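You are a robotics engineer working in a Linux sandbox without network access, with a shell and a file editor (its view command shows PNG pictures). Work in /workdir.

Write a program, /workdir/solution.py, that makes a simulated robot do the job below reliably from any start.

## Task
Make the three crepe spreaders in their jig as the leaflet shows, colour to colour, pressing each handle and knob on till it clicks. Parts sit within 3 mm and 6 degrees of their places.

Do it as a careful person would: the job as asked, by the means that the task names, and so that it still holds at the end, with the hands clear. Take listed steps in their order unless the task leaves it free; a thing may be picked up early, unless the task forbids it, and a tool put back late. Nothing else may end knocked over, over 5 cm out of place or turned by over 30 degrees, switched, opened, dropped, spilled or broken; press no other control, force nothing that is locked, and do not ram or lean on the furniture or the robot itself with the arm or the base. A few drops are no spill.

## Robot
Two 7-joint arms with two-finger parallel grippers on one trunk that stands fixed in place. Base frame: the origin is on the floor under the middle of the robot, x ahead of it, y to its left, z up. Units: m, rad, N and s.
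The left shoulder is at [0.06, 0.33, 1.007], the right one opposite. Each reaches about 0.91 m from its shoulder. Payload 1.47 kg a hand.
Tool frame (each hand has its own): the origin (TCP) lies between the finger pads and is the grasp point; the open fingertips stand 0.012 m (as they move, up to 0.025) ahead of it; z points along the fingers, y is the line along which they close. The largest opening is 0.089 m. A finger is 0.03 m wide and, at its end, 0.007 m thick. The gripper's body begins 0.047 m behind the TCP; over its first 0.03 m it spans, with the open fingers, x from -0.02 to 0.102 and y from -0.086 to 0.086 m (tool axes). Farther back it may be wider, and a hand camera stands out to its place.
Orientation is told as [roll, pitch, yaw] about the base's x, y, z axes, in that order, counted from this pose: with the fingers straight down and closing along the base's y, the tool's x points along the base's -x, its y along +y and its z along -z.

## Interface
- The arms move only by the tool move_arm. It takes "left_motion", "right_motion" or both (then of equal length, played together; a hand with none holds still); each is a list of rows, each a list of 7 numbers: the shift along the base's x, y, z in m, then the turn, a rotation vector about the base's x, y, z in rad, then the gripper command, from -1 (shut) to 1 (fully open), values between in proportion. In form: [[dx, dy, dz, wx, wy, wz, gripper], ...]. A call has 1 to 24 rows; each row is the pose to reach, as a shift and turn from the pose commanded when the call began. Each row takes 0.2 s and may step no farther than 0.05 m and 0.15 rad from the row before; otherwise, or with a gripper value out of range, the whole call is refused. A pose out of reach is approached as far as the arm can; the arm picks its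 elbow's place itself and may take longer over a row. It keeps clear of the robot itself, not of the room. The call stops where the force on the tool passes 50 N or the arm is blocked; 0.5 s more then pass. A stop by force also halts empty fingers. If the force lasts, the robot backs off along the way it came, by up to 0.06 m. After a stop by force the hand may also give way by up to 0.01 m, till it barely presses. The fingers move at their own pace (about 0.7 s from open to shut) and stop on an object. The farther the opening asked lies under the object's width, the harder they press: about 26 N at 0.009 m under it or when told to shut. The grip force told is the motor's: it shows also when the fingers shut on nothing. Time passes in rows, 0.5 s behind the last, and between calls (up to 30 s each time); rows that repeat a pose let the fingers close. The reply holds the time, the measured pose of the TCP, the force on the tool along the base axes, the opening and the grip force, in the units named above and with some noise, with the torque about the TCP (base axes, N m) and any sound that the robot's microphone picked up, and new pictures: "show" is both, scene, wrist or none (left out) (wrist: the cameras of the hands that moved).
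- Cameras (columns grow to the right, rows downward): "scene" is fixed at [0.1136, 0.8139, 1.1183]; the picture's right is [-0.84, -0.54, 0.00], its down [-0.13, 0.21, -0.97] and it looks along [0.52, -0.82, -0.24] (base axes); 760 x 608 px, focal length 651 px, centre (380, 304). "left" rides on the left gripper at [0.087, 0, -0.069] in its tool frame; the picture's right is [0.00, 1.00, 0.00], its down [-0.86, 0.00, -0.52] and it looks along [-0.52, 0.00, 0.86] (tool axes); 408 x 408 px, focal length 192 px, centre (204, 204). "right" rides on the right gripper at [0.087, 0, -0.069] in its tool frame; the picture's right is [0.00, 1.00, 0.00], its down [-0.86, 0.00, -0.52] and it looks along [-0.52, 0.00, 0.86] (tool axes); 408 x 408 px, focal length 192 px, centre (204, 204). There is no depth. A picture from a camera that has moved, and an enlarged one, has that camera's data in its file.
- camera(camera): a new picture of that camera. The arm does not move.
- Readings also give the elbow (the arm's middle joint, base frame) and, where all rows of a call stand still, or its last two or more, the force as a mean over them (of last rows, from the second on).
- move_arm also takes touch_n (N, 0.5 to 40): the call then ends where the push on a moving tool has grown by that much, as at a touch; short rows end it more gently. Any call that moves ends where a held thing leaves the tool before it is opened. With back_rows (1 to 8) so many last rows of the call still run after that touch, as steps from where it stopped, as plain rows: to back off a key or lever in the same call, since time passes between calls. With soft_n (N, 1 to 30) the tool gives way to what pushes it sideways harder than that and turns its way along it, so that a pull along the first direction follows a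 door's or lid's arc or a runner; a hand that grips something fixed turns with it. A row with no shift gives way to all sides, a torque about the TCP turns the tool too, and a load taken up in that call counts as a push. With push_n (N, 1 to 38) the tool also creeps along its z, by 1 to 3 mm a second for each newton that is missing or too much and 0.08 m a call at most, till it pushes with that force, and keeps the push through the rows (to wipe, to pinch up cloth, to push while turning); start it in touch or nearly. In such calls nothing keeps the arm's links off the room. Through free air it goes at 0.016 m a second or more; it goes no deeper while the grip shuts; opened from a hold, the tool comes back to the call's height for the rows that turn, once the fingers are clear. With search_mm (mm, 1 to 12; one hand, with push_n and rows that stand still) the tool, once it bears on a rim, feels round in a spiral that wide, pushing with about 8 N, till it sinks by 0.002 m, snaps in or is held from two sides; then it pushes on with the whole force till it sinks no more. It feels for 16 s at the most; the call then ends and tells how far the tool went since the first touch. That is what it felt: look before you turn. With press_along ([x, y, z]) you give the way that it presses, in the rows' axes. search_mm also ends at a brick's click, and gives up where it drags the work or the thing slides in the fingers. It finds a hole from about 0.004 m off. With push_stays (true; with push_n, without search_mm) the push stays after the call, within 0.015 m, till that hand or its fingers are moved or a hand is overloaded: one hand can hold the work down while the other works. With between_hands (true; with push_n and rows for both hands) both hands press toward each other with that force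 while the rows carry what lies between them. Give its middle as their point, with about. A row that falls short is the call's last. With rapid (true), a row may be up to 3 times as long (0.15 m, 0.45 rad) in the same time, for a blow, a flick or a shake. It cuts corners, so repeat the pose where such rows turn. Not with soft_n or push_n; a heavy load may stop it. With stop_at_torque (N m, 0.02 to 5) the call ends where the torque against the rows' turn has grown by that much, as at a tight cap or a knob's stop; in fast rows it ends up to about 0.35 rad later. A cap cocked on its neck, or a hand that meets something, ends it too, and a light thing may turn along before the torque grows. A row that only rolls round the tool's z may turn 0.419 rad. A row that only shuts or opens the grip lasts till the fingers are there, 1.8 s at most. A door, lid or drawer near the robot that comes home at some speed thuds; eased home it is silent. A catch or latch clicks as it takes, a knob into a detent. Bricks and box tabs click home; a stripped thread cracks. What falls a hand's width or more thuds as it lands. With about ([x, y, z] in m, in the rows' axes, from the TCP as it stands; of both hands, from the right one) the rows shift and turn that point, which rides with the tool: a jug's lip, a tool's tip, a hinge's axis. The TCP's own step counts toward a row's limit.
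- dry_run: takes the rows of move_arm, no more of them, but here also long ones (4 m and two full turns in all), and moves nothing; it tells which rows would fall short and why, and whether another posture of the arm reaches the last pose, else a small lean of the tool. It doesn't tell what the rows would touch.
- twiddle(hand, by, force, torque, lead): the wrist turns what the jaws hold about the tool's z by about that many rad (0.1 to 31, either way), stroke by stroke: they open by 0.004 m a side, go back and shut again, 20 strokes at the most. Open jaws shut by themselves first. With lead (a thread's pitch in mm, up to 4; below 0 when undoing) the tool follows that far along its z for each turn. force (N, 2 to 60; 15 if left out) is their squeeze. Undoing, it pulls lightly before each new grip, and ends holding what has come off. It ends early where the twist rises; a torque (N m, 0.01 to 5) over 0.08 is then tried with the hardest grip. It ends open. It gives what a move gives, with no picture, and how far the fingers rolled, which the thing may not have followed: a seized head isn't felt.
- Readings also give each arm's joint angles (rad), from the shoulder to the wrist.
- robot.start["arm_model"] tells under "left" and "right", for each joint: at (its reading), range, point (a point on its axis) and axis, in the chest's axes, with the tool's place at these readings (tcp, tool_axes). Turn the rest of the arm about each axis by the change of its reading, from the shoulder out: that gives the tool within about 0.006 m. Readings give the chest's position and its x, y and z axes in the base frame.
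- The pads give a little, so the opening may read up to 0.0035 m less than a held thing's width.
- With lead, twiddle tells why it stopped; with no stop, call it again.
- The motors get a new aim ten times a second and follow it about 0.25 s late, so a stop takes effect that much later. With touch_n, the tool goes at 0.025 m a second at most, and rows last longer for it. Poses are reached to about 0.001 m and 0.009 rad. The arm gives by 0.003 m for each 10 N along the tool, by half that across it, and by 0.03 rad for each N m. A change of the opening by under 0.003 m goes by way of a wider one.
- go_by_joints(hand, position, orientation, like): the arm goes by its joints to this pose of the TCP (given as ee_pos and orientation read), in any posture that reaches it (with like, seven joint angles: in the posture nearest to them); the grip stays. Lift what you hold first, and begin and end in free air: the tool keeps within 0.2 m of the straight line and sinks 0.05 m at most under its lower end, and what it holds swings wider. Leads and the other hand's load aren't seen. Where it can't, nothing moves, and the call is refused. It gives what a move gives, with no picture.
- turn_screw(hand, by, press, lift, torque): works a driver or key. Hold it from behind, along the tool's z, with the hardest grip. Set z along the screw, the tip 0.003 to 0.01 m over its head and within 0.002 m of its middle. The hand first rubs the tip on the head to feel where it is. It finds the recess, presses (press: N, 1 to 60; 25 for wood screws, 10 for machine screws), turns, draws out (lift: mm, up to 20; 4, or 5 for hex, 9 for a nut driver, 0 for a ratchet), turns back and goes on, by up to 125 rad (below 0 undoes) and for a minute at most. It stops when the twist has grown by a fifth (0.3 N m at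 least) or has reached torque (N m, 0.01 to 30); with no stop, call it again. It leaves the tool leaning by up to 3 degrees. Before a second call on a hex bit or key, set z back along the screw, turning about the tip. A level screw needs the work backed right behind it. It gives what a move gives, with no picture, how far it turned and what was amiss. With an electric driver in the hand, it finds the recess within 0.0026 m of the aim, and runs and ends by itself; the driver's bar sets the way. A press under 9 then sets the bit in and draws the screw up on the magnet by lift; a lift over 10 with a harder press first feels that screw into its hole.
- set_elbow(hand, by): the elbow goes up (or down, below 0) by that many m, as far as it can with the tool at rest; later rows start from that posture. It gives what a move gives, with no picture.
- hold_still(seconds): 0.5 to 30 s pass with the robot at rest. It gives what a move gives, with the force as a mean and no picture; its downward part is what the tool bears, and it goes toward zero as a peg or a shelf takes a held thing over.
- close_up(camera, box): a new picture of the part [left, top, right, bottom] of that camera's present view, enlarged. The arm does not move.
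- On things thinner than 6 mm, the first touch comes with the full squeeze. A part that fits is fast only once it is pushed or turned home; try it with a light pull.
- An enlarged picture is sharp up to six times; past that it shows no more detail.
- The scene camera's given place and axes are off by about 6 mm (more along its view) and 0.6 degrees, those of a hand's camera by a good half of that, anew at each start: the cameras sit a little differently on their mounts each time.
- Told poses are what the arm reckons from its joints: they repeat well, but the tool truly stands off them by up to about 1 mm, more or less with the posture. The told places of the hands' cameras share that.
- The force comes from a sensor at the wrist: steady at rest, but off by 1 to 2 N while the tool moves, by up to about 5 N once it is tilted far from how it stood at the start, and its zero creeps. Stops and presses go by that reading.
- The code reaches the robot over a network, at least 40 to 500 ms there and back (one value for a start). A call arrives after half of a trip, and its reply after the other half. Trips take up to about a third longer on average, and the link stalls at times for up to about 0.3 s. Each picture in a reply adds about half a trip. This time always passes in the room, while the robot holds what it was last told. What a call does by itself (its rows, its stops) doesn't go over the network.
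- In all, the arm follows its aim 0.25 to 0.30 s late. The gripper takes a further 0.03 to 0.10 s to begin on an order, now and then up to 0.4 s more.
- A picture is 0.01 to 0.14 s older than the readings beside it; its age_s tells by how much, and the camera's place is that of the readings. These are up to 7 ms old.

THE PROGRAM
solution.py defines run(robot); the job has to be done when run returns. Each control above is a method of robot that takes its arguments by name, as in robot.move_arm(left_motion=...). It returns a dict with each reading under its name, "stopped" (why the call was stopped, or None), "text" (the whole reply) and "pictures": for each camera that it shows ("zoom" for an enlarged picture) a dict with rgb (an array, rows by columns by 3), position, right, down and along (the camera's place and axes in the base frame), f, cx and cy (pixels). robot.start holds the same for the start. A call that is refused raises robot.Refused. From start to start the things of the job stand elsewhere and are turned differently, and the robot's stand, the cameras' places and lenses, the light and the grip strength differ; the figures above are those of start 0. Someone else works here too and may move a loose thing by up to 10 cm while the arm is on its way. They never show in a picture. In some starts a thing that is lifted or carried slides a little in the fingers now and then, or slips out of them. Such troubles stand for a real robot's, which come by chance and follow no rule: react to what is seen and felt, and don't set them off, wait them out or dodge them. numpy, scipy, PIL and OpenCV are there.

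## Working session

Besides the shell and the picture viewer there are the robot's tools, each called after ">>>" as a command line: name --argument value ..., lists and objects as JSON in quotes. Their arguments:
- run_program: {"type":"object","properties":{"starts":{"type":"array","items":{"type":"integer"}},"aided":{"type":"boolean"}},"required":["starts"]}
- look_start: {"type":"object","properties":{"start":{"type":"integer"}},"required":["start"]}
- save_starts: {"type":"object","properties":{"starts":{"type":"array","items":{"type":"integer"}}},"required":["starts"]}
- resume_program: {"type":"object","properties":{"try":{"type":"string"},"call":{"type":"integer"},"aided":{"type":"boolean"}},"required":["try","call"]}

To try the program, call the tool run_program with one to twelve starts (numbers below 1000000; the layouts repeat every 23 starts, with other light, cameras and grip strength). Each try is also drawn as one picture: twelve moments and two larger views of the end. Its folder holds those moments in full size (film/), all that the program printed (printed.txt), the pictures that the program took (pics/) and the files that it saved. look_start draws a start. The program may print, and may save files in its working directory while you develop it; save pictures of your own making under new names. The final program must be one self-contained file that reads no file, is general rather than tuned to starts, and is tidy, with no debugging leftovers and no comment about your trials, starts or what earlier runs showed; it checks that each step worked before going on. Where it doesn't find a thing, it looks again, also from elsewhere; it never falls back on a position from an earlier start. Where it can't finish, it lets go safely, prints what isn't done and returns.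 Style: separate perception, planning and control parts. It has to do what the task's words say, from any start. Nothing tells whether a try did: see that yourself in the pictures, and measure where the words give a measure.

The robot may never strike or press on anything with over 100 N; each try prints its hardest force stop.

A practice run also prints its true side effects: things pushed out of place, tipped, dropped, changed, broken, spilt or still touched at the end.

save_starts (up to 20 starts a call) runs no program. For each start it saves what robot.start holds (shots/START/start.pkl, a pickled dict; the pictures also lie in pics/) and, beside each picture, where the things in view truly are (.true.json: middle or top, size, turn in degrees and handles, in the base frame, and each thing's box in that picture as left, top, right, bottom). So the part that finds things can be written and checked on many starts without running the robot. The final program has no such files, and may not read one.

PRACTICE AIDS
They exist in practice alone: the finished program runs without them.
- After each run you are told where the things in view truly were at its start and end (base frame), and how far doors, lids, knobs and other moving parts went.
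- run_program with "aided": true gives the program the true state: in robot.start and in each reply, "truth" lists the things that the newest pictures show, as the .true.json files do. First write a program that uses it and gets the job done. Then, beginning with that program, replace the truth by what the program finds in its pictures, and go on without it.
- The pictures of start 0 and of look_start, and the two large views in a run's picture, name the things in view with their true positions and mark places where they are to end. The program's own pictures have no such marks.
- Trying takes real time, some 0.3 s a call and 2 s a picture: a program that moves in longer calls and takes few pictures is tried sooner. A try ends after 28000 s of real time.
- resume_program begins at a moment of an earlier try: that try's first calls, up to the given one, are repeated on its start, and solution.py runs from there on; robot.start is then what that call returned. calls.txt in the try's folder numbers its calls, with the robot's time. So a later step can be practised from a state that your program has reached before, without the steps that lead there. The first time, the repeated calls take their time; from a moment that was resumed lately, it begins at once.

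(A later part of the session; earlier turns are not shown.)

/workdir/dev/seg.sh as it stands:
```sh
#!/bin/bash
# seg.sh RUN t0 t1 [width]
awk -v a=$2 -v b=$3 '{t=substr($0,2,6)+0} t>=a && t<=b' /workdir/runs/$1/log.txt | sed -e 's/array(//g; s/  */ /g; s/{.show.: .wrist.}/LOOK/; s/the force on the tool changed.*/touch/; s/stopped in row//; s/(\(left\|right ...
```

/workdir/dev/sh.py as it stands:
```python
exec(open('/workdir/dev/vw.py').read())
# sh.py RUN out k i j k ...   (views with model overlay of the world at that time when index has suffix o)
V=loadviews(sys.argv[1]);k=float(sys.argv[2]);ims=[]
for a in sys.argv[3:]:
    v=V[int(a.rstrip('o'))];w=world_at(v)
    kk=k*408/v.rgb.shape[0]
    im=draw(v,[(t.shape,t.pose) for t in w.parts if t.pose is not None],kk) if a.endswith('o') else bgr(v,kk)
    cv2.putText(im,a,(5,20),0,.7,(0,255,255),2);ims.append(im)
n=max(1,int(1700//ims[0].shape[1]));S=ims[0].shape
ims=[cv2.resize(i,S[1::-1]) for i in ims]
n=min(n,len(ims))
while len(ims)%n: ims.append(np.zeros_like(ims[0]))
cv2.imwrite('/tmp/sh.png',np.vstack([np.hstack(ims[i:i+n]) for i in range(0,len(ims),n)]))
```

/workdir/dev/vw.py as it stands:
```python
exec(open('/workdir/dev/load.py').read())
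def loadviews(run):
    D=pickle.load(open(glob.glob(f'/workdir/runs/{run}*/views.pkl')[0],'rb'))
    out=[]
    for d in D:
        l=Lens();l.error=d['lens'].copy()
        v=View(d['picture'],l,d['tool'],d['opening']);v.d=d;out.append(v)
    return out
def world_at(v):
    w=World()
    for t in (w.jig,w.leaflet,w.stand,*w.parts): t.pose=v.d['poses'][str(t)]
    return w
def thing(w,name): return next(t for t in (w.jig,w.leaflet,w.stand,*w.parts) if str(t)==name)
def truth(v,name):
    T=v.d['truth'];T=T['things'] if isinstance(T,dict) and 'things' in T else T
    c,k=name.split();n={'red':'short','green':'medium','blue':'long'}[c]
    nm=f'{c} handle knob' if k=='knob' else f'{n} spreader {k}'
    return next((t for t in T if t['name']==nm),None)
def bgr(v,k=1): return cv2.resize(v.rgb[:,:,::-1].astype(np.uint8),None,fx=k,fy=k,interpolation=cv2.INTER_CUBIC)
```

```bash
cd /workdir; dev/seg.sh 017_start87 905 960 200; echo; dev/seg.sh 017_start87 960 1260 150 | grep -v '#' | cut -c1-170
```

```text
[ 906.9] #426 l J p=[0.4998, -0.0603, 1.0597] w=0.0888 F=[0.7, -0.4, 0.2] q=[ 0.73 0.44 0.01 1.19 -0.03 1.54 0.75] 
[ 908.3] #427 l 2 [0. 0. 0.] p=[0.4997, -0.0603, 1.0604] w=0.0416 F=[0.9, -0.2, 0.1] 
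[ 911.5] #428 l 13 [ 141.4 -0.3 -213.8] p=[0.6411, -0.0598, 0.8457] w=0.0416 F=[0.5, 0.0, 0.2] q=[ 0.6 1.03 -0. 0.82 -0.02 1.31 0.6 ] 
[ 912.4] #429 l 1 [0. 0. 0.] LOOK p=[0.641, -0.06, 0.8462] w=0.0416 F=[0.5, -0.2, 0.4] 
[ 912.4] find_again blue bar v[76] p=[ 0.6413 -0.0694 0.7635] z=[ 0.005 -0.999 -0.033] yaw=0.3 sup=0.96 pnt=0.81 n=136 e=0.15 TRUE c=[0.64, -0.06, 0.763] tilt=90 err=[1.2 0.6 0.8] (0.1s)
[ 915.7] #430 l 13 [ 0.2 0. -64.9] {'touch_n': 6} p=[0.6413, -0.0608, 0.7817] w=0.0416 F=[0.7, 0.0, 0.6] q=[ 0.6 1.09 -0.01 0.89 -0.02 1.18 0.62] 
[ 917.1] #431 l 2 [0. 0. 0.] p=[0.6412, -0.0608, 0.7817] w=0.02 F=[0.3, 0.1, 0.4] 
[ 918.5] #432 l 4 [ 0. 0. 40.] p=[0.6412, -0.061, 0.8219] w=0.02 F=[0.4, 0.2, -0.4] 
[ 919.4] #433 l 1 [0. 0. 0.] LOOK p=[0.6411, -0.0608, 0.8214] w=0.02 F=[0.5, 0.2, -0.4] 
[ 919.4] find_held blue bar v[77] p=[ 0.641 -0.0701 0.8012] z=[ 0.006 -0.999 -0.033] yaw=0.3 sup=1.00 pnt=0.85 n=136 e=0.10 TRUE c=[0.64, -0.061, 0.803] tilt=91 err=[ 0.9 0.9 -1.5] (1.5s)
[ 919.4] SET_DOWN
[ 923.3] #435 l 5 [ 0. 0. 81.8] p=[0.6408, -0.061, 0.9028] w=0.02 F=[0.4, -0.2, -0.2] 
[ 924.5] #436 l J p=[0.6346, -0.0508, 0.9032] w=0.02 F=[0.4, -0.1, -0.2] q=[ 0.6 0.86 -0. 0.96 -0.05 1.29 0.54] 
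[ 927.0] #437 l 9 [-57.6 94.3 -0. ] p=[0.5768, 0.0441, 0.9035] w=0.02 F=[0.8, -0.2, -0.9] 
[ 928.1] #438 l J p=[0.5701, 0.0536, 0.9032] w=0.02 F=[0.2, -0.7, -1.0] q=[ 0.08 0.22 0.41 2.18 0.4 0.3 -0.82] 
[ 929.3] #439 l J p=[0.5639, 0.0645, 0.9033] w=0.02 F=[0.2, -0.5, -1.3] q=[-0.04 0.2 0.51 2.21 0.6 0.31 -1.09] 
[ 930.4] #440 l J p=[0.5578, 0.0749, 0.9032] w=0.02 F=[0.4, -0.5, -1.2] q=[-0.14 0.18 0.59 2.23 0.79 0.36 -1.37] 
[ 931.5] #441 l J p=[0.5513, 0.0854, 0.9036] w=0.02 F=[0.1, -0.5, -1.4] q=[-0.22 0.16 0.62 2.24 0.95 0.43 -1.62] 
[ 936.8] #442 l 23 [-121.6 198. -30.4] p=[0.4383, 0.2848, 0.8856] w=0.02 F=[-2.8, 0.4, 1.5] q=[-0.44 1.11 0.53 1.21 0.2 2.32 -2.53] STOP  23 : the arm was blocked (forearm on something outside); the c
[ 939.2] #444 l 8 [-17.8 8.8 -11. ] p=[0.4195, 0.2937, 0.8737] w=0.02 F=[-2.8, -0.3, 0.0] 
[ 940.2] #445 l J p=[0.4181, 0.295, 0.8731] w=0.02 F=[-2.6, -0.3, -0.3] q=[-0.83 0.74 0.43 1.94 0.67 1.79 -2.61] 
[ 941.0] #446 l J p=[0.4181, 0.295, 0.8732] w=0.02 F=[-2.7, -0.3, -0.6] q=[-0.83 0.74 0.43 1.94 0.67 1.79 -2.61] 
[ 943.0] #447 l 7 [ 0.2 -0.3 -30. ] {'touch_n': 6} p=[0.4184, 0.2941, 0.8432] w=0.02 F=[-2.7, 0.0, -0.2] 
[ 945.4] #448 l 8 [ 0. 0. -15.] {'touch_n': 4} p=[0.4187, 0.2942, 0.8298] w=0.02 F=[-2.7, 0.0, 0.8] STOP  8 : touch
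[ 945.4] RELEASE
[ 946.9] #449 l 2 [0. 0. 0.] p=[0.4187, 0.2942, 0.8298] w=0.0416 F=[-2.6, -0.3, 0.3] 
[ 948.7] #450 l 6 [23.6 60.6 0.2] p=[0.4421, 0.3558, 0.8299] w=0.0416 F=[-2.7, -0.1, 0.1] 
[ 948.7] FIND blue bar
[ 952.1] #452 l 11 [ 0. 0. 230.1] p=[0.4416, 0.3554, 1.0601] w=0.0416 F=[-3.0, -0.5, 0.0] q=[-0.96 0.51 0.48 1.73 0.82 2.17 -2.32] 
[ 955.5] #453 l J p=[0.4195, 0.2762, 1.0609] w=0.0416 F=[0.6, 0.0, -0.4] q=[ 0.11 -0.52 0.03 2.3 0.02 1.21 -0.02] 
[ 956.9] #454 l 2 [0. 0. 0.] p=[0.42, 0.2765, 1.0606] w=0.0884 F=[0.5, -0.1, 0.0] 
[ 958.7] #455 l 6 [-12.9 -0.2 -75.4] p=[0.4066, 0.2766, 0.9848] w=0.0884 F=[0.5, 0.0, 0.1] 
[ 959.5] #456 l 1 [0. 0. 0.] LOOK p=[0.4067, 0.2766, 0.985] w=0.0884 F=[0.5, 0.0, 0.0] 
[ 959.5] find_anyhow blue bar v[78] p=[0.4035 0.2809 0.8278] z=[-0.93 0.368 0.002] yaw=16.2 sup=1.00 pnt=0.85 n=52 e=0.10 TRUE c=[0.412, 0.277, 0.83] tilt=90 err=[ 0.8 0.2 -2.2] (2.6s)

[ 968.9] find_anyhow blue bar v[79] p=[0.403 0.2812 0.8298] z=[-0.932 0.362 -0.004] yaw=96.4 sup=1.00 pnt=0.85 n=57 e=0.13 TRUE c=[0.412, 0.277, 0.83]
[ 968.9] fit_sightings blue bar ([0.4122, 0.2773, 0.8276]), [-0.929, 0.369, -0.002])) TRUE c=[0.412, 0.277, 0.83] tilt=90
[ 968.9] FIT_PART blue bar
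[ 968.9] PICK blue bar None (0.3s)
[ 968.9] REARRANGE blue bar
[ 968.9] PICK blue bar None (0.8s)
[ 968.9] PICK blue bar ('right', [1.19, 1.17]), [ 0.0011, -0.0185, -0.01 ]), 0.042, [ 0.37, 0.25, 0.42, 2.12, -0.85, -0.45, 0.53])) (0.5s)
[ 985.3] find_again blue bar v[80] p=[0.4021 0.2808 0.8289] z=[-0.925 0.379 -0.002] yaw=140.7 sup=1.00 pnt=0.85 n=140 e=0.21 TRUE c=[0.412, 0.277, 0.8
[ 992.3] find_held blue bar v[81] p=[0.4023 0.2827 0.8375] z=[-0.925 0.379 -0.006] yaw=133.1 sup=1.00 pnt=0.85 n=117 e=0.10 TRUE c=[0.412, 0.279, 0.83
[ 992.3] SET_DOWN
[1001.4] RELEASE
[1004.5] FIND blue bar
[1016.3] find_anyhow blue bar v[82] p=[0.6011 0.3354 0.8286] z=[ 0.949 -0.315 -0.003] yaw=54.4 sup=0.95 pnt=0.80 n=97 e=0.19 TRUE c=[0.591, 0.337, 0.8
[1030.1] find_anyhow blue bar v[83] p=[0.5828 0.3423 0.8282] z=[-0.919 0.394 0. ] yaw=-69.7 sup=1.00 pnt=0.85 n=56 e=0.09 TRUE c=[0.591, 0.337, 0.83] 
[1030.1] fit_sightings blue bar ([0.5917, 0.3386, 0.8286]), [-0.938, 0.346, 0. ])) TRUE c=[0.591, 0.337, 0.83] tilt=90
[1030.1] FIT_PART blue bar
[1030.1] PICK blue bar None (0.3s)
[1030.1] REARRANGE blue bar
[1030.1] PICK blue bar ('left', [-0.35, 1.17]), [0.002 , 0. , 0.0108]), 0.042, [-0.39, -0.15, -0.23, 2.54, -1.44, -0.85, 0.82])) (5.2s)
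[1048.1] find_again blue bar v[84] p=[0.5836 0.3415 0.8293] z=[-0.928 0.373 0.001] yaw=-80.1 sup=0.98 pnt=0.99 n=195 e=0.30 TRUE c=[0.591, 0.337, 0.83
[1055.1] find_held blue bar v[85] p=[0.5857 0.3417 0.8509] z=[-0.927 0.374 0.007] yaw=-62.0 sup=0.93 pnt=0.98 n=156 e=0.28 TRUE c=[0.593, 0.338, 0.851
[1055.1] SET_DOWN
[1086.9] RELEASE
[1089.9] FIND blue bar
[1101.5] find_anyhow blue bar v[86] p=[0.4716 0.3358 0.7594] z=[-0.015 -0.088 0.996] yaw=0.0 sup=1.00 pnt=0.99 n=153 e=0.25 TRUE c=[0.471, 0.336, 0.75
[1110.2] find_anyhow blue bar v[87] p=[0.4725 0.3367 0.7584] z=[-0.002 0.037 0.999] yaw=0.1 sup=1.00 pnt=0.99 n=194 e=0.22 TRUE c=[0.471, 0.336, 0.75]
[1110.2] fit_sightings blue bar ([0.4721, 0.3362, 0.7491]), [-0.01 , 0.028, 1. ])) TRUE c=[0.471, 0.336, 0.75] tilt=0
[1110.2] FIT_PART blue bar
[1110.2] PICK blue bar ('left', [-0. , 0.21]), [-0.0009, 0. , 0.0102]), 0.042, [-0.09, -0.4 , 0.04, 2.23, 0.06, 1.11, -0.06])) (0.4s)
[1122.2] find_again blue bar v[88] p=[0.4722 0.3366 0.7591] z=[-0.01 0.028 1. ] yaw=0.0 sup=1.00 pnt=0.99 n=210 e=0.28 TRUE c=[0.471, 0.336, 0.75] til
[1129.2] find_held blue bar v[89] p=[0.4714 0.3364 0.7988] z=[0.002 0.029 1. ] yaw=-0.0 sup=0.98 pnt=0.99 n=181 e=0.19 TRUE c=[0.471, 0.336, 0.79] til
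[1129.2] INSERT
[1129.2] BRING
[1133.3] PRINT blue bar: it slipped out
[1133.3] FREE_HANDS
[1133.3] RELEASE
[1136.6] FIT_PART blue bar
[1136.6] FIND blue bar
[1145.0] find_anyhow blue bar v[90] p=[0.5226 0.2202 0.7585] z=[0.003 0.028 1. ] yaw=0.6 sup=0.93 pnt=0.87 n=141 e=0.31 TRUE c=[0.521, 0.219, 0.75] ti
[1154.8] find_anyhow blue bar v[91] p=[0.5214 0.2192 0.7582] z=[ 0.002 -0.009 1. ] yaw=0.6 sup=0.99 pnt=0.97 n=192 e=0.21 TRUE c=[0.521, 0.219, 0.75] 
[1154.8] fit_sightings blue bar ([0.5217, 0.2195, 0.7494]), [-0.004, 0.005, 1. ])) TRUE c=[0.521, 0.219, 0.75] tilt=0
[1154.8] PICK blue bar ('left', [0.01, 0.5 ]), [-0.0029, 0. , 0.0112]), 0.042, [ 2.4 , 0.61, -2.27, 2.3 , 0.55, 0.8 , -0.14])) (0.2s)
[1170.2] find_again blue bar v[92] p=[0.5222 0.2191 0.7593] z=[-0.004 0.005 1. ] yaw=0.4 sup=1.00 pnt=0.99 n=211 e=0.29 TRUE c=[0.521, 0.219, 0.75] ti
[1177.5] find_held blue bar v[93] p=[0.5226 0.2186 0.7993] z=[0.012 0.009 1. ] yaw=0.4 sup=0.98 pnt=0.99 n=136 e=0.20 TRUE c=[0.521, 0.218, 0.79] tilt
[1177.5] INSERT
[1177.5] BRING
[1189.6] find_held blue bar v[94] p=[ 0.6415 -0.0594 0.8131] z=[ 0.003 -0.002 1. ] yaw=0.4 sup=0.98 pnt=0.99 n=135 e=0.18 TRUE c=[0.64, -0.059, 0.803]
[1189.6] find_base jig v[94] p=[0.6416 0.0248 0.7394] z=[ 0.001 -0.002 1. ] yaw=0.1 sup=0.90 pnt=0.89 n=181 e=0.35 (0.0s)
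[1192.7] find_held blue bar v[95] p=[ 0.6423 -0.0604 0.7903] z=[ 0.002 -0.003 1. ] yaw=-0.1 sup=0.99 pnt=0.99 n=139 e=0.17 TRUE c=[0.641, -0.06, 0.781
[1192.7] LOWER
[1196.3] LOWER -> True
[1196.3] RELEASE
[1200.2] is_seated blue bar v[96] True (0.0s)
[1200.2] FIT_PART green bar
[1200.2] FIND green bar
[1210.4] find_anyhow green bar v[97] p=[0.5732 0.4903 0.7602] z=[0.009 0.073 0.997] yaw=146.5 sup=1.00 pnt=0.99 n=139 e=0.30 TRUE c=[0.573, 0.489, 0.7
[1219.8] find_anyhow green bar v[98] p=[0.5721 0.4893 0.7586] z=[-0.013 -0.016 1. ] yaw=146.5 sup=0.99 pnt=0.99 n=174 e=0.22 TRUE c=[0.573, 0.489, 0.7
[1219.8] fit_sightings green bar ([0.5726, 0.4896, 0.7495]), [-0. , -0.001, 1. ])) TRUE c=[0.573, 0.489, 0.75] tilt=0
[1219.8] PICK green bar ('left', [-0.58, -0. ]), [0. , 0. , 0.0075]), 0.042, [-0.37, 0.2 , 0.08, 1.53, -0.02, 1.41, -0.88])) (0.6s)
[1233.0] find_again green bar v[99] p=[0.5731 0.4904 0.7592] z=[-0.001 -0. 1. ] yaw=146.5 sup=0.99 pnt=0.99 n=189 e=0.24 TRUE c=[0.573, 0.489, 0.75] t
[1240.0] find_held green bar v[100] p=[0.5731 0.4906 0.7989] z=[-0.002 0. 1. ] yaw=146.3 sup=1.00 pnt=0.99 n=204 e=0.20 TRUE c=[0.573, 0.49, 0.79] til
[1240.0] INSERT
[1240.0] BRING
[1248.9] find_held green bar v[101] p=[0.6413 0.0249 0.8135] z=[-0.001 -0.006 1. ] yaw=179.9 sup=0.97 pnt=0.99 n=198 e=0.21 TRUE c=[0.641, 0.024, 0.80
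[1248.9] find_base jig v[101] p=[0.6411 0.0259 0.7386] z=[ 0.002 -0.001 1. ] yaw=0.1 sup=0.92 pnt=0.92 n=274 e=0.33 (0.1s)
[1252.5] find_held green bar v[102] p=[0.6414 0.0259 0.7895] z=[ 0.005 -0.002 1. ] yaw=-179.7 sup=0.98 pnt=0.99 n=199 e=0.21 TRUE c=[0.641, 0.025, 0.7
[1252.5] LOWER
[1256.4] LOWER -> True
[1256.4] RELEASE
```

```bash
cd /workdir; dev/seg.sh 017_start80 150 520 190 | grep -v '#' | grep -v "FIT_PART\|REARRANGE\|RELEASE\|FREE_H\|INSERT\|BRING" | cut -c1-185; grep -h "STOP" runs/017_start8*/log.txt | grep -v "as much as was asked\|sank and\|left the" | cut -c1-260
```

```text
[ 153.0] DROP red bar 18 20 [0.6401 0.1115 0.8218]
[ 155.8] PRINT red bar: it slipped out
[ 159.1] FIND red bar
[ 168.3] find_anyhow red bar v[15] p=[0.6401 0.1204 0.7593] z=[-0.002 0.998 0.068] yaw=0.1 sup=1.00 pnt=0.85 n=47 e=0.08 TRUE c=[0.64, 0.11, 0.763] tilt=90 err=[ 0.1 0.4 -4.4] (2.4s)
[ 178.8] find_anyhow red bar v[16] p=[0.6323 0.0995 0.7779] z=[-0.185 -0.106 -0.977] yaw=3.6 sup=0.71 pnt=0.56 n=72 e=0.47 TRUE c=[0.64, 0.11, 0.763] tilt=90 err=[-5.9 -9.4 24.7] (2.0s)
[ 178.8] fit_sightings red bar ([0.6398, 0.1099, 0.7612]), [-0.003, 1. , -0.016])) TRUE c=[0.64, 0.11, 0.763] tilt=90
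[ 178.8] PICK red bar None (0.1s)
[ 178.8] PICK red bar None (3.4s)
[ 178.8] PICK red bar ('left', [-3.14, -0.2 ]), [-0.0014, -0.0227, -0.01 ]), 0.042, [ 0.01, 0.37, 0.49, 1.39, -0.26, 1.24, -2.63])) (0.9s)
[ 198.3] find_again red bar v[17] p=[0.6403 0.1195 0.7613] z=[-0. 1. -0.016] yaw=0.0 sup=0.99 pnt=0.84 n=89 e=0.19 TRUE c=[0.64, 0.11, 0.763] tilt=90 err=[ 0.3 -0.5 -1.5] (0.1s)
[ 205.5] find_held red bar v[18] p=[0.6394 0.1197 0.8031] z=[ 0.002 1. -0.014] yaw=-0.1 sup=0.93 pnt=0.78 n=94 e=0.23 TRUE c=[0.64, 0.11, 0.803] tilt=90 err=[-0.6 -0.3 0.2] (0.9s)
[ 205.5] SET_DOWN
[ 221.9] FIND red bar
[ 232.1] find_anyhow red bar v[19] p=[0.6591 0.3666 0.8011] z=[ 1. -0.015 -0.009] yaw=170.2 sup=0.83 pnt=0.63 n=48 e=0.33 TRUE c=[0.649, 0.366, 0.8] tilt=90 err=[0.1 0.8 1.2] (2.3s)
[ 243.5] find_anyhow red bar v[20] p=[0.6588 0.3667 0.7992] z=[ 1. -0.021 0.005] yaw=10.5 sup=1.00 pnt=0.85 n=59 e=0.13 TRUE c=[0.649, 0.366, 0.8] tilt=90 err=[-0.2 0.9 -0.9] (2.6s)
[ 243.5] fit_sightings red bar ([0.649 , 0.367 , 0.7989]), [ 1. , -0.027, 0.003])) TRUE c=[0.649, 0.366, 0.8] tilt=90
[ 243.5] PICK red bar None (0.1s)
[ 243.5] PICK red bar None (0.9s)
[ 243.5] PICK red bar ('left', [-1.6 , 1.17]), [-0.0011, 0.0185, -0.01 ]), 0.042, [-0.78, 1.05, 0.67, 0.66, 0.56, 1.94, -1.77])) (1.3s)
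[ 261.9] find_again red bar v[21] p=[0.6595 0.3658 0.7989] z=[ 1. -0.005 0.002] yaw=22.2 sup=0.98 pnt=0.83 n=86 e=0.20 TRUE c=[0.649, 0.366, 0.8] tilt=90 err=[ 0.5 -0.1 -1.1] (0.0s)
[ 269.1] find_held red bar v[22] p=[0.6597 0.3671 0.8399] z=[ 1. -0. -0.] yaw=-96.4 sup=0.99 pnt=0.84 n=101 e=0.24 TRUE c=[0.65, 0.367, 0.84] tilt=90 err=[-0.3 0.1 -0.1] (0.7s)
[ 269.1] SET_DOWN
[ 297.0] FIND red bar
[ 308.3] find_anyhow red bar v[23] None TRUE c=[0.65, 0.366, 0.8] tilt=90 (2.9s)
[ 317.9] find_anyhow red bar v[24] None TRUE c=[0.65, 0.366, 0.8] tilt=90 (2.5s)
[ 329.2] find_anyhow red bar v[25] None TRUE c=[0.65, 0.366, 0.8] tilt=90 (1.7s)
[ 342.3] find_anyhow red bar v[26] p=[0.6405 0.3705 0.7993] z=[-0.919 0.393 -0. ] yaw=-107.3 sup=1.00 pnt=0.99 n=126 e=0.21 TRUE c=[0.65, 0.366, 0.8] tilt=90 err=[-0.3 0.6 -0.7] (2.6s)
[ 356.1] find_anyhow red bar v[27] p=[0.6404 0.3715 0.7989] z=[-0.919 0.395 -0.001] yaw=-23.4 sup=0.99 pnt=0.99 n=143 e=0.24 TRUE c=[0.65, 0.366, 0.8] tilt=90 err=[-0.4 1.5 -1.1] (2.4s)
[ 356.1] fit_sightings red bar ([0.6488, 0.3671, 0.8002]), [-0.919, 0.394, -0.003])) TRUE c=[0.65, 0.366, 0.8] tilt=90
[ 356.1] PICK red bar ('left', [-0.4 , 1.17]), [-0.002 , 0. , 0.0108]), 0.042, [-0.37, 0.1 , -0.25, 2.24, -1.49, -0.93, 0.89])) (2.1s)
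[ 373.0] find_again red bar v[28] p=[0.6399 0.3708 0.7998] z=[-0.918 0.397 -0.003] yaw=-24.9 sup=0.99 pnt=0.99 n=159 e=0.20 TRUE c=[0.65, 0.366, 0.8] tilt=90 err=[-0.9 0.8 -0.2] (0.1s)
[ 380.2] find_held red bar v[29] p=[0.6399 0.3716 0.8387] z=[-0.918 0.397 0.003] yaw=-140.9 sup=0.93 pnt=0.99 n=141 e=0.27 TRUE c=[0.65, 0.367, 0.84] tilt=90 err=[-0.9 0.6 -1.3] (0.9s)
[ 428.2] find_held red bar v[30] None TRUE c=[0.638, 0.111, 0.804] tilt=0 (1.0s)
[ 428.2] PRINT red bar: it isn't seen in the fingers
[ 428.2] SET_DOWN
[ 453.2] FIND red bar
[ 472.0] find_anyhow red bar v[31] p=[ 0.4084 -0.0235 0.7575] z=[ 0.024 -0.004 1. ] yaw=0.1 sup=1.00 pnt=0.99 n=129 e=0.15 TRUE c=[0.409, -0.024, 0.75] tilt=0 err=[-0.8 0.5 -2.5] (2.4s)
[ 481.7] find_anyhow red bar v[32] p=[ 0.4089 -0.0241 0.7602] z=[ 0.021 -0.011 1. ] yaw=0.2 sup=0.94 pnt=0.99 n=149 e=0.20 TRUE c=[0.409, -0.024, 0.75] tilt=0 err=[-0.3 0. 0.2] (3.1s)
[ 481.7] fit_sightings red bar ([ 0.4087, -0.0238, 0.7498]), [ 0.007, -0.018, 1. ])) TRUE c=[0.409, -0.024, 0.75] tilt=0
[ 481.7] PICK red bar ('left', [ 0. , -0.01]), [0. , 0. , 0.0075]), 0.042, [ 0.74, 0.1 , 0.05, 1.65, -0.01, 1.41, 0.79])) (0.4s)
[ 495.2] find_again red bar v[33] p=[ 0.4082 -0.0239 0.7594] z=[ 0.007 -0.018 1. ] yaw=-0.1 sup=0.99 pnt=0.99 n=171 e=0.18 TRUE c=[0.409, -0.024, 0.75] tilt=0 err=[-0.9 0.2 -0.6] (0.1s)
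[ 502.4] find_held red bar v[34] p=[ 0.4074 -0.0239 0.7996] z=[-0.002 -0.018 1. ] yaw=0.1 sup=0.97 pnt=0.99 n=175 e=0.19 TRUE c=[0.408, -0.024, 0.79] tilt=0 err=[-0.6 0.3 -0.4] (0.9s)
[ 508.6] find_held red bar v[35] p=[0.6397 0.1104 0.8149] z=[-0.005 0.002 1. ] yaw=0.1 sup=0.96 pnt=0.99 n=173 e=0.18 TRUE c=[0.64, 0.11, 0.805] tilt=1 err=[-0.2 0.3 -0.1] (0.9s)
[ 508.6] find_base jig v[35] p=[0.6402 0.0258 0.7401] z=[ 0.001 -0.001 1. ] yaw=0.1 sup=0.97 pnt=0.97 n=268 e=0.33 (0.1s)
[ 512.0] find_held red bar v[36] p=[0.64 0.1114 0.7908] z=[-0.006 0.003 1. ] yaw=0.1 sup=0.98 pnt=0.99 n=176 e=0.17 TRUE c=[0.64, 0.111, 0.781] tilt=1 err=[ 0. 0.4 -0.2] (1.3s)
[ 512.0] LOWER
[ 515.6] LOWER -> True
[ 519.7] is_seated red bar v[37] True (0.1s)
[ 519.7] PICK green bar ('left', [ 1.29, -0. ]), [0. , 0. , 0.0075]), 0.042, [ 0.16, -0.33, -0.06, 2.1 , -0.02, 1.36, 1.4 ])) (4.4s)
[ 540.7]    #262 l 11 [  -0.1   -0.3 -224.9]  p=[0.6569, 0.4931, 0.8883] w=0.0888 F=[-0.6, 2.0, 9.5] q=[ 0.73  1.02 -0.96  1.54 -0.41  1.06  1.9 ] STOP stopped in row 11 (left hand): the force on the tool passed its limit at 61 N (the readings are from after t
[ 936.8]    #442 l 23 [-121.6  198.   -30.4]  p=[0.4383, 0.2848, 0.8856] w=0.02 F=[-2.8, 0.4, 1.5] q=[-0.44  1.11  0.53  1.21  0.2   2.32 -2.53] STOP stopped in row 23 (left hand): the arm was blocked (forearm on something outside); the commanded pose is now t
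```

```bash
cd /workdir; dev/seg.sh 017_start85 215 320 190 | grep -v '#' | grep -v "FIT_PART\|REARRANGE\|RELEASE\|FREE_H\|INSERT\|BRING" | cut -c1-185; echo; dev/seg.sh 017_start86 405 470 190 | grep -v "FIT_PART\|REARRANGE\|RELEASE\|FREE_H\|INSERT\|BRING" | cut -c1-185
```

```text
[ 215.1] is_seated green bar v[24] True (0.0s)
[ 215.1] PICK blue bar ('left', [-1.61, 0.5 ]), [-0.0029, 0. , 0.0112]), 0.042, [-0.63, 0.36, 0.66, 1.47, 0.29, 1.41, -1.66])) (0.9s)
[ 227.4] find_again blue bar v[25] p=[0.6153 0.2721 0.76 ] z=[0. 0.003 1. ] yaw=-92.5 sup=1.00 pnt=0.99 n=211 e=0.16 TRUE c=[0.615, 0.272, 0.75] tilt=0 err=[0.3 0.1 0. ] (0.0s)
[ 234.5] find_held blue bar v[26] p=[0.6155 0.2725 0.7998] z=[ 0.003 -0.007 1. ] yaw=-92.4 sup=0.99 pnt=0.99 n=136 e=0.15 TRUE c=[0.615, 0.272, 0.79] tilt=0 err=[ 0.5 0.5 -0.2] (0.7s)
[ 241.1] DROP blue bar 17 25 [ 0.6348 -0.0852 0.8551]
[ 245.0] PRINT blue bar: it slipped out
[ 248.3] FIND blue bar
[ 258.0] find_anyhow blue bar v[27] p=[ 0.6333 -0.1283 0.761 ] z=[ 0.087 -0.99 -0.11 ] yaw=5.1 sup=0.93 pnt=0.78 n=70 e=0.19 TRUE c=[0.628, -0.118, 0.763] tilt=90 err=[ 4.4 -0.4 -0.9] (
[ 270.8] find_anyhow blue bar v[28] p=[ 0.6283 -0.1281 0.7647] z=[ 0.091 -0.991 -0.101] yaw=4.7 sup=0.87 pnt=0.72 n=104 e=0.32 TRUE c=[0.628, -0.118, 0.763] tilt=90 err=[-0.6 -0.2 2.7] 
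[ 270.8] fit_sightings blue bar ([ 0.6286, -0.1164, 0.7651]), [-0.007, 0.05 , -0.999])) TRUE c=[0.628, -0.118, 0.763] tilt=90
[ 270.8] PICK blue bar None (0.0s)
[ 270.8] PICK blue bar None (6.5s)
[ 270.8] PICK blue bar ('right', [0.11, 0.5 ]), [-0.0041, -0. , -0.0334]), 0.042, [ 0.72, 0.07, -0.35, 1.88, -0.1 , 0.7 , 0.35])) (1.3s)
[ 291.9] find_again blue bar v[29] None TRUE c=[0.628, -0.118, 0.763] tilt=90 (0.0s)
[ 291.9] PRINT blue bar: it isn't seen where it was
[ 291.9] FIND blue bar
[ 301.3] find_anyhow blue bar v[30] p=[ 0.6229 -0.1085 0.7498] z=[-0.099 0.991 -0.092] yaw=5.9 sup=0.91 pnt=0.76 n=42 e=0.14 TRUE c=[0.628, -0.118, 0.763] tilt=90 err=[ -4.1 -0.5 -12.3]
[ 312.9] find_anyhow blue bar v[31] p=[ 0.6282 -0.125 0.7565] z=[ 0.081 -0.996 -0.036] yaw=4.5 sup=0.93 pnt=0.78 n=79 e=0.23 TRUE c=[0.628, -0.118, 0.763] tilt=90 err=[-0.6 3. -6.2] (1.
[ 312.9] fit_sightings blue bar ([ 0.6286, -0.1168, 0.7624]), [-0.105, 0.992, 0.076])) TRUE c=[0.628, -0.118, 0.763] tilt=90
[ 312.9] PICK blue bar None (0.1s)
[ 312.9] PICK blue bar None (4.1s)
[ 312.9] PICK blue bar ('left', [0.11, 0.34]), [-0.0026, -0.023 , -0.01 ]), 0.042, [ 1.04, 0.44, -0.18, 1.26, -0.25, 1.32, 1.02])) (1.3s)

[ 408.2] #194 l 4 [ 0. 0. 74.6] p=[0.5244, 0.4345, 1.0597] w=0.0887 F=[0.5, 0.4, -0.4] 
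[ 411.7] #195 l J p=[0.4372, 0.3462, 1.0596] w=0.0887 F=[0.0, 4.2, -2.2] q=[ 0.29 -0.09 0.37 2.44 1.85 -1.2 -0.85] 
[ 414.4] #196 l 10 [ 0.1 0.3 -181.1] p=[0.4376, 0.3471, 0.879] w=0.0887 F=[0.6, 4.5, -1.9] q=[ 0.41 0.48 0.28 2.62 1.52 -1.27 -0.07] 
[ 415.3] #197 l 1 [0. 0. 0.] LOOK p=[0.4376, 0.3472, 0.8792] w=0.0887 F=[0.5, 4.3, -1.6] 
[ 415.3] find_anyhow blue bar v[37] p=[0.5127 0.4406 0.8286] z=[-0.935 0.355 -0.006] yaw=-141.7 sup=0.92 pnt=0.75 n=123 e=0.22 TRUE c=[0.523, 0.438, 0.83] tilt=90 err=[-0.9 -1. -1.3] (2
[ 415.3] fit_sightings blue bar ([0.5228, 0.4379, 0.8283]), [-0.938, 0.345, -0.005])) TRUE c=[0.523, 0.438, 0.83] tilt=90
[ 415.3] PICK blue bar ('left', [-0.35, 1.18]), [0.002 , 0. , 0.0108]), 0.042, [-0.5 , -0.08, -0.49, 2.45, -1.73, -1.11, 0.83])) (1.9s)
[ 422.4] #199 l 9 [ 0. 0. 180.8] p=[0.4375, 0.3468, 1.0597] w=0.0887 F=[0.4, 4.1, -2.0] 
[ 427.3] #200 l J p=[0.447, 0.4659, 1.0597] w=0.0887 F=[0.0, 1.8, -1.3] q=[-0.47 -0.08 -0.52 2.45 -1.72 -1.1 0.83] 
[ 428.8] #201 l 2 [0. 0. 0.] p=[0.4472, 0.4656, 1.0598] w=0.0419 F=[-0.2, 1.6, -1.5] 
[ 431.7] #202 l 11 [ -0.4 0.1 -204.5] p=[0.4467, 0.4657, 0.855] w=0.0419 F=[-0.3, 1.8, -1.3] q=[-0.56 0.62 -0.4 2.6 -1.26 -1.4 0.03] 
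[ 432.6] #203 l 1 [0. 0. 0.] LOOK p=[0.4466, 0.4657, 0.8552] w=0.0419 F=[-0.3, 1.7, -1.5] 
[ 432.6] find_again blue bar v[38] p=[0.5133 0.441 0.8284] z=[-0.933 0.359 -0.004] yaw=147.2 sup=0.98 pnt=0.95 n=204 e=0.23 TRUE c=[0.523, 0.438, 0.83] tilt=90 err=[-0.4 -0.6 -1.6] (0.0
[ 436.2] #204 l 14 [ 56.6 -20.8 -24.8] {'touch_n': 6} p=[0.503, 0.4443, 0.8308] w=0.0419 F=[-0.3, 1.8, -1.6] q=[-0.5 0.72 -0.28 2.48 -1.09 -1.36 0.05] 
[ 437.7] #205 l 2 [0. 0. 0.] p=[0.5029, 0.4447, 0.8308] w=0.022 F=[-0.4, 1.8, -1.3] 
[ 439.2] #206 l 4 [ 0. 0. 40.] p=[0.503, 0.445, 0.8708] w=0.022 F=[-0.3, 1.8, -2.2] 
[ 440.1] #207 l 1 [0. 0. 0.] LOOK p=[0.5031, 0.4452, 0.8706] w=0.022 F=[-0.4, 2.0, -2.2] 
[ 440.1] find_held blue bar v[39] p=[0.5131 0.4411 0.868 ] z=[-0.932 0.361 -0.001] yaw=85.4 sup=0.94 pnt=0.98 n=187 e=0.25 TRUE c=[0.523, 0.438, 0.87] tilt=90 err=[-0.6 -0.6 -2. ] (0.8s
[ 440.1] PRINT blue bar: it can't be fitted as it is held
[ 440.1] SET_DOWN
[ 443.7] #209 l 4 [-0.4 -2.2 0. ] p=[0.5027, 0.4424, 0.8701] w=0.022 F=[0.3, 1.0, -1.6] 
[ 444.9] #210 l J p=[0.503, 0.4425, 0.8706] w=0.022 F=[0.3, 0.8, -1.6] q=[-0.34 0.21 -0.37 2.44 -1.6 -0.63 0.82] 
[ 446.2] #211 l J p=[0.5032, 0.4424, 0.8705] w=0.022 F=[0.0, 0.8, -1.5] q=[-0.27 0.2 -0.38 2.33 -1.87 -0.56 1.17] 
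[ 447.5] #212 l J p=[0.5024, 0.4412, 0.8704] w=0.022 F=[0.5, 0.6, -1.4] q=[-0.15 0.22 -0.44 2.2 -2.16 -0.56 1.55] 
[ 448.7] #213 l J p=[0.5023, 0.4401, 0.8703] w=0.022 F=[0.2, 0.5, -1.2] q=[-0.01 0.26 -0.52 2.09 -2.38 -0.6 1.86] 
[ 449.8] #214 l 1 [-0.1 0.1 0.3] p=[0.5026, 0.4405, 0.8707] w=0.022 F=[0.4, 0.4, -0.9] 
[ 450.9] #215 l J p=[0.5019, 0.4398, 0.87] w=0.022 F=[0.5, 0.0, -1.4] q=[ 0.17 0.4 -0.64 1.88 -2.6 -0.78 2.21] 
[ 451.9] #216 l J p=[0.5026, 0.4389, 0.8707] w=0.022 F=[0.5, -0.2, -0.8] q=[ 0.21 0.49 -0.68 1.77 -2.64 -0.89 2.31] 
[ 452.9] #217 l J p=[0.5023, 0.439, 0.8707] w=0.022 F=[0.2, 0.0, -0.9] q=[ 0.22 0.58 -0.7 1.67 -2.67 -1. 2.39] 
[ 453.9] #218 l J p=[0.5015, 0.4379, 0.8699] w=0.022 F=[-0.1, 0.2, -0.9] q=[ 0.23 0.66 -0.72 1.57 -2.68 -1.1 2.44] 
[ 454.9] #219 l J p=[0.5019, 0.4369, 0.8705] w=0.022 F=[0.1, -0.1, -1.3] q=[ 0.21 0.76 -0.73 1.44 -2.69 -1.23 2.5 ] 
[ 456.0] #220 l J p=[0.5015, 0.4378, 0.8706] w=0.022 F=[-0.1, -0.1, -1.0] q=[ 0.18 0.86 -0.73 1.32 -2.69 -1.35 2.54] 
[ 457.0] #221 l J p=[0.5021, 0.4362, 0.8708] w=0.022 F=[-0.3, -0.1, -1.1] q=[ 0.15 0.96 -0.74 1.18 -2.69 -1.48 2.59] 
[ 458.1] #222 l J p=[0.5015, 0.4357, 0.8698] w=0.022 F=[-0.5, -0.2, -1.2] q=[ 0.08 1.04 -0.66 1.03 -2.74 -1.59 2.66] 
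[ 459.0] #223 l J p=[0.5016, 0.4356, 0.8703] w=0.022 F=[-0.3, -0.1, -1.1] q=[ 0.08 1.03 -0.66 1.03 -2.74 -1.59 2.66] 
[ 460.1] #224 l J p=[0.5015, 0.4357, 0.8512] w=0.022 F=[-0.3, -0.1, -0.9] q=[ 0.1 1.08 -0.72 1.04 -2.68 -1.57 2.63] 
[ 461.0] #225 l J p=[0.5017, 0.4361, 0.8318] w=0.022 F=[-0.5, 0.0, -0.7] q=[ 0.1 1.1 -0.71 1.05 -2.67 -1.54 2.63] 
[ 462.0] #226 l J p=[0.5013, 0.4353, 0.8131] w=0.022 F=[-0.7, 0.2, -0.8] q=[ 0.1 1.13 -0.71 1.06 -2.66 -1.5 2.63] 
[ 462.9] #227 l J p=[0.5012, 0.4355, 0.8132] w=0.022 F=[-0.5, -0.1, -1.1] q=[ 0.1 1.13 -0.71 1.06 -2.66 -1.5 2.63] 
[ 465.0] #228 l 7 [ 0.2 0.3 -30.4] {'touch_n': 6} p=[0.5021, 0.4366, 0.7819] w=0.022 F=[-0.5, 0.0, -0.9] 
[ 467.3] #229 l 8 [ 0. 0. -14.1] {'touch_n': 4} p=[0.5023, 0.4363, 0.7717] w=0.022 F=[-0.7, 0.0, -0.6] STOP  8 : touch
[ 468.6] #230 l 2 [0. 0. 0.] p=[0.5023, 0.4363, 0.7717] w=0.0416 F=[-0.7, -0.2, -0.3] 
```

```bash
cd /workdir; python3 dev/sh.py 017_start80 1 23o 24o 25o 30o 23 24 25 30; dev/seg.sh 017_start80 269 300 170 | grep -v " J "
```

```text
[ 269.1] #128 l 1 [0. 0. 0.] LOOK p=[0.6498, 0.3847, 0.8395] w=0.02 F=[0.1, -0.5, 0.2] 
[ 269.1] find_held red bar v[22] p=[0.6597 0.3671 0.8399] z=[ 1. -0. -0.] yaw=-96.4 sup=0.99 pnt=0.84 n=101 e=0.24 TRUE c=[0.65, 0.367, 0.84] tilt=90 err=[-0.3 0.1 -0.1] 
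[ 269.1] SET_DOWN
[ 278.0] #130 l 24 [-119.8 -8.7 243.2] p=[0.5295, 0.3765, 1.0825] w=0.02 F=[0.4, 0.0, 0.5] q=[-1.31 -0.28 0.68 2.27 1.38 1.44 -2.03] 
[ 281.2] #131 l 13 [ 0.5 -16.7 0.2] p=[0.5308, 0.3591, 1.0832] w=0.02 F=[0.1, 0.0, -0.3] q=[-1.11 -1.03 1.2 2.55 1.74 0.2 -0.82] 
[ 289.0] #134 l 24 [ 112.8 -7.6 -240.4] p=[0.6429, 0.3496, 0.8419] w=0.02 F=[0.1, -0.2, -0.7] q=[-1.71 -1.74 1.71 1.93 0.75 0.7 1.19] 
[ 290.9] #135 l 6 [ -0.3 0.2 -29.2] {'touch_n': 6} p=[0.6424, 0.3504, 0.813] w=0.02 F=[-0.1, 0.0, -0.7] 
[ 293.1] #136 l 8 [ 0. 0. -15.3] {'touch_n': 4} p=[0.6428, 0.3499, 0.7995] w=0.02 F=[-0.7, -0.3, 2.7] 
[ 293.9] #137 l 1 [ 0.4 -0.5 1.8] p=[0.6428, 0.35, 0.7996] w=0.02 F=[0.2, -0.1, 0.2] 
[ 293.9] RELEASE
[ 295.2] #138 l 2 [0. 0. 0.] p=[0.6428, 0.3498, 0.7993] w=0.0424 F=[0.0, 0.1, -0.1] 
[ 297.0] #139 l 6 [-23.3 -55.2 25.3] p=[0.6191, 0.2941, 0.8252] w=0.0424 F=[0.1, 0.0, 0.1] 
[ 297.0] FIND red bar
```

View /tmp/sh.png

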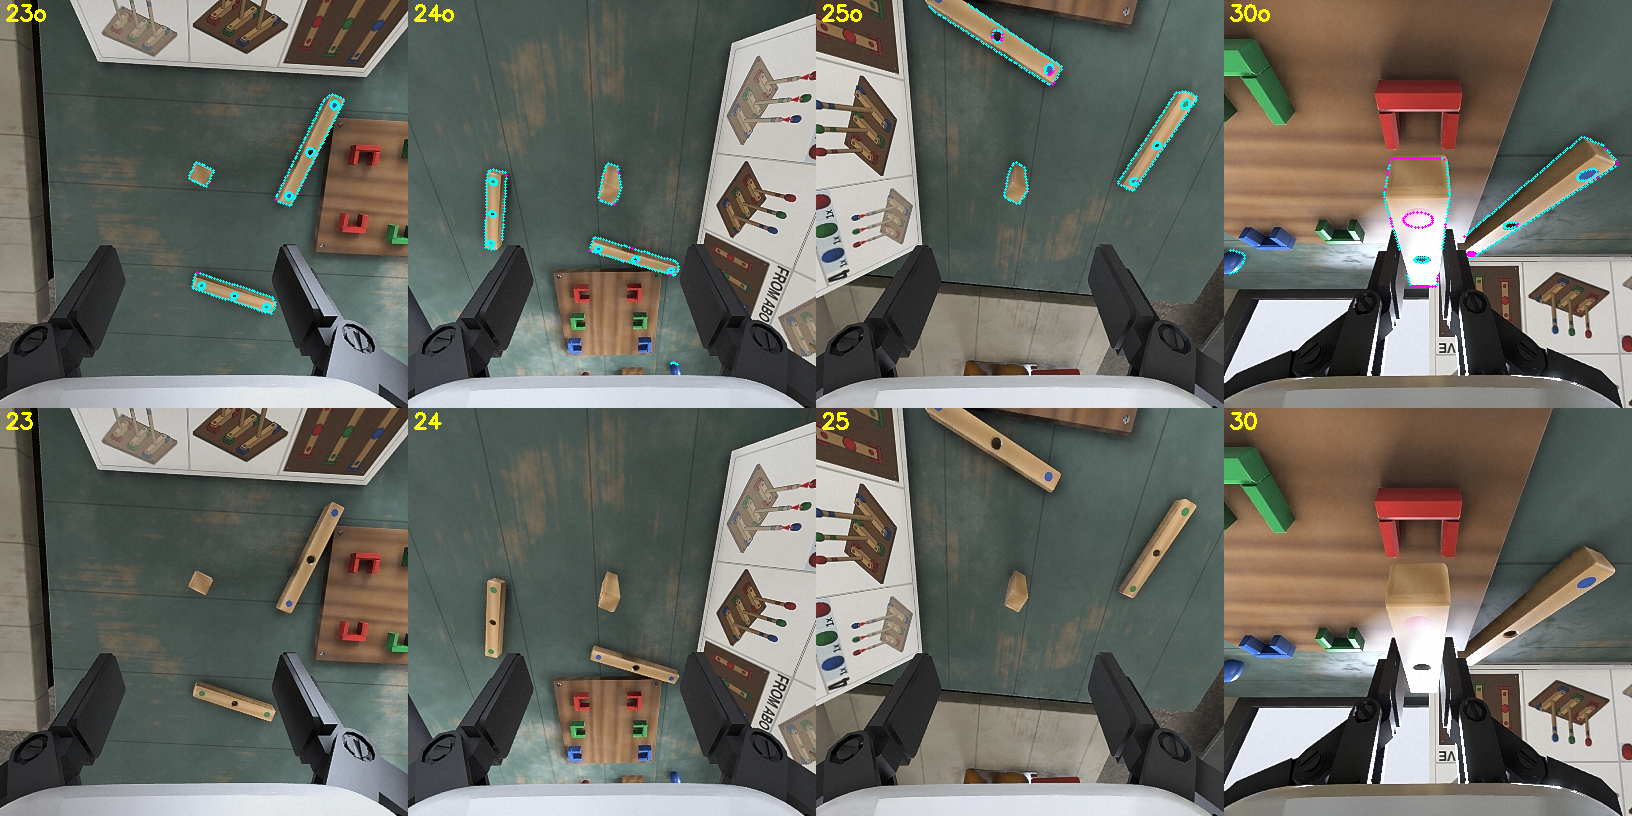

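```bash
cd /workdir; cat dev/ed.py; sed -n '/def find_jig/,/def overlook/p' src/f_job.py; cat src/z_dev.py
```

```text
def sub(f,a,b):
    s=open(f).read(); assert s.count(a)==1,(f,a,s.count(a)); open(f,'w').write(s.replace(a,b))
A,B,C,P,H,J,D=('/workdir/src/'+n+'.py' for n in ('a_head','b_shapes','c_percept','d_plan','e_hand','f_job','z_dev'))
    def find_jig(self):
        jig = self.world.jig
        for view in self.first_views():
            found = find_upright(jig, [view], self.world)
            if found and found.count > 70:
                jig.pose = found.pose
                return
        raise Setback("the jig wasn't found")

    def get_ready(self):
        """Finds the jig, brings the hands up, finds the other things and calibrates the cameras."""
        world = self.world
        self.find_jig()
        for hand in self.hands:
            hand.set_home(world)
            hand.follow(straight(hand.tool, shifted(hand.tool, Z * max(OVERHEAD + 0.03 - hand.tool[2, 3], 0.01))))
        for hand in self.hands:
            self.go_home(hand)
        views = self.overlook()
        for hand in self.hands[::-1]:
            shown = []
            for _ in range(5):
                if self.face(world.jig.pose[:3, 3] + 0.03 * Z, 0.25, shown, [hand]):
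                    shown.append(hand.look())
            own = [view for view in views if view.lens is hand.lens]
            world.jig.pose = calibrate(hand.lens, shown + own, world.jig, world.boxes(without=[world.jig]))
            views += shown
        self.survey(views)
        for part in world.parts:
            if part.pose is None:
                with suppress(Lost):
                    self.find(part)
        world.place_stand()

    def overlook(self):


# ---- DEV ONLY ----
import pickle as _pickle, time as _time, traceback as _tb
np.set_printoptions(precision=4, suppress=True, linewidth=250)
_VIEWS = []; _MOVES = []; _STATE = {'truth': None, 't': 0, 'job': None, 't0': _time.time()}
_LOG = []; _print = print
def _log(*a): _LOG.append(f"[{_STATE['t']:6.1f}] " + ' '.join(map(str, a)))
def print(*a): _log('PRINT', *a); _print(f"[{_STATE['t']:.0f}]", *a)
def _fs(f): return 'None' if not f else f"p={f.pose[:3,3]} z={f.pose[:3,2].round(3)} yaw={np.degrees(heading_of(f.pose[:3,0])):.1f} sup={f.support:.2f} pnt={f.painted:.2f} n={f.count} e={f.error:.2f}"
def _true(th):
    n = {RED: 'short', GREEN: 'medium', BLUE: 'long'}
    if th.colour is None or not _STATE['truth']: return None
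    name = f'{COLOURS[th.colour]} handle knob' if th.kind == 'knob' else f'{n[th.colour]} spreader {th.kind}'
    T = _STATE['truth']; T = T['things'] if isinstance(T, dict) and 'things' in T else T
    return next((t for t in T if t['name'] == name), None)
def _err(th, f):
    t = _true(th)
    if not t: return ''
    return f" TRUE c={t['centre']} tilt={t.get('tilt')}" + (f" err={((carry(f.pose, th.middle) - t['centre']) * 1000).round(1)}" if f else '')
class _Spy:
    def __init__(s, robot): s._r = robot; s.start = robot.start; s.Refused = robot.Refused; s.n = 0
    def __getattr__(s, name):
        def call(**kw):
            side = kw.get('hand') or ('left' if 'left_motion' in kw else 'right')
            h = _STATE['job'] and next(h for h in _STATE['job'].hands if h.side == side)
            try: r = getattr(s._r, name)(**kw)
            except s.Refused as e:
                _log('   REFUSED', name, e); raise
            s.n += 1
            _STATE['t'] = r.get('time', _STATE['t'])
            if r.get('pictures') and r.get('truth'): _STATE['truth'] = r['truth']
            if name == 'move_arm': _MOVES.append((s.n, side, h.joints, h.tool, kw, r[side + '_joint angles'], r['stopped'], r['time']))
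            if name == 'dry_run':
                _MOVES.append((s.n, side, h.joints, h.tool, kw, None, r['text'], 0))
                if 'fall short' in r['text']: _log('   DRY', r['text'][:300])
            elif name in ('move_arm', 'go_by_joints'):
                rows = kw.get(side + '_motion')
                opt = {k: v for k, v in kw.items() if k in ('touch_n', 'show', 'search_mm', 'push_n')}
                heard = [l for l in r['text'].split('\n') if 'heard' in l]
                _log(f"   #{s.n} {side[0]} {'J' if rows is None else len(rows)} {'' if rows is None else (np.array(rows[-1][:3]) * 1000).round(1)} {opt or ''} p={r[side + '_ee_pos']} w={r[side + '_width']} F={r[side + '_ft_force']}",
                     *([f"q={np.round(r[side + '_joint angles'], 2)}"] if rows is None or len(rows) > 9 else []), *heard, ('STOP ' + r['stopped'][:110]) if r['stopped'] else '')
            return r
        return call
_View_init = View.__init__
def _vi(self, picture, lens, tool, opening):
    _View_init(self, picture, lens, tool, opening)
    job = _STATE['job']; self.index = len(_VIEWS)
    hand = next(h for h in job.hands if h.lens is lens); w = job.world
    _VIEWS.append(dict(picture=picture, side=hand.side, lens=lens.error.copy(), tool=tool, opening=opening, t=_STATE['t'], truth=_STATE['truth'],
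                       poses={str(t): t.pose for t in (w.jig, w.leaflet, w.stand, *w.parts)}, part=str(hand.part), hold=hand.hold))
View.__init__ = _vi
def _wrap(name, thing_at=0, views_at=1):
    f = globals()[name]
    def g(*a, **k):
        t = _time.time(); r = f(*a, **k)
        th = a[2].base_of(a[0]) if name == 'find_base' else a[thing_at]
        _log(f" {name} {th} v{[v.index for v in (a[views_at] if isinstance(a[views_at], list) else [a[views_at]])]} {r if name == 'is_seated' else _fs(r) + _err(th, r)} ({_time.time() - t:.1f}s)")
        return r
    globals()[name] = g
for _n in ('find_upright', 'find_again', 'find_held', 'find_anyhow', 'find_base', 'is_seated'): _wrap(_n)
_wrap('fit_turned_knob', 0, 2)
_fsi = fit_sightings
def fit_sightings(part, sightings, world):
    r = _fsi(part, sightings, world); _log(' fit_sightings', part, None if r is None else (carry(r, part.middle), r[:3, 2].round(3)), _err(part, None)); return r
_fl = find_leaflet
def find_leaflet(views):
    r = _fl(views); _log(' leaflet', None if r is None else (r[:3, 3], round(float(heading_of(r[:3, 0])), 3))); return r
_cal = calibrate
def calibrate(lens, views, jig, boxes):
    r = _cal(lens, views, jig, boxes); _log(' calibrate', [v.index for v in views], lens.error * 1000, r[:3, 3], round(float(heading_of(r[:3, 0])), 4)); return r
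def _ht(T):
    f = np.cross(Z, T[:3, 1]); return np.round([heading_of(f), np.arctan2(T[:3, 2] @ unit(f), -T[2, 2])], 2)
_pick = Planner.pick
def _pk(self, part, *a, **k):
    t = _time.time(); p = _pick(self, part, *a, **k)
    _log(f'PICK {part}', p and (p.arm.side, _ht(part.pose @ p.grip), p.grip[:3, 3], round(p.opening, 3), p.approach.postures[0].round(2)), f'({_time.time() - t:.1f}s)'); return p
Planner.pick = _pk
def _trace(name):
    f = getattr(Job, name)
    def g(self, *a, **k):
        _log(name.upper(), *[str(x) for x in a if isinstance(x, Thing)]); r = f(self, *a, **k)
        if isinstance(r, (bool, np.bool_)): _log(name.upper(), '->', r)
        return r
    setattr(Job, name, g)
for _n in ('fit_part', 'insert', 'lower', 'release', 'free_hands', 'find', 'bring', 'set_down', 'rearrange', 'missing', 'shove'):
    if hasattr(Job, _n): _trace(_n)
_Job_init = Job.__init__
def _ji(self, robot): _Job_init(self, robot); _STATE['job'] = self
Job.__init__ = _ji
_run = run
def run(robot):
    try: _run(_Spy(robot))
    except Exception: print(_tb.format_exc())
    finally:
        _pickle.dump(_VIEWS, open('views.pkl', 'wb')); _pickle.dump(_MOVES, open('moves.pkl', 'wb')); _log('END real', round(_time.time() - _STATE['t0']), 'cpu', round(_time.process_time()), 'views', len(_VIEWS))
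        open('log.txt', 'w').write('\n'.join(_LOG) + '\n')
```

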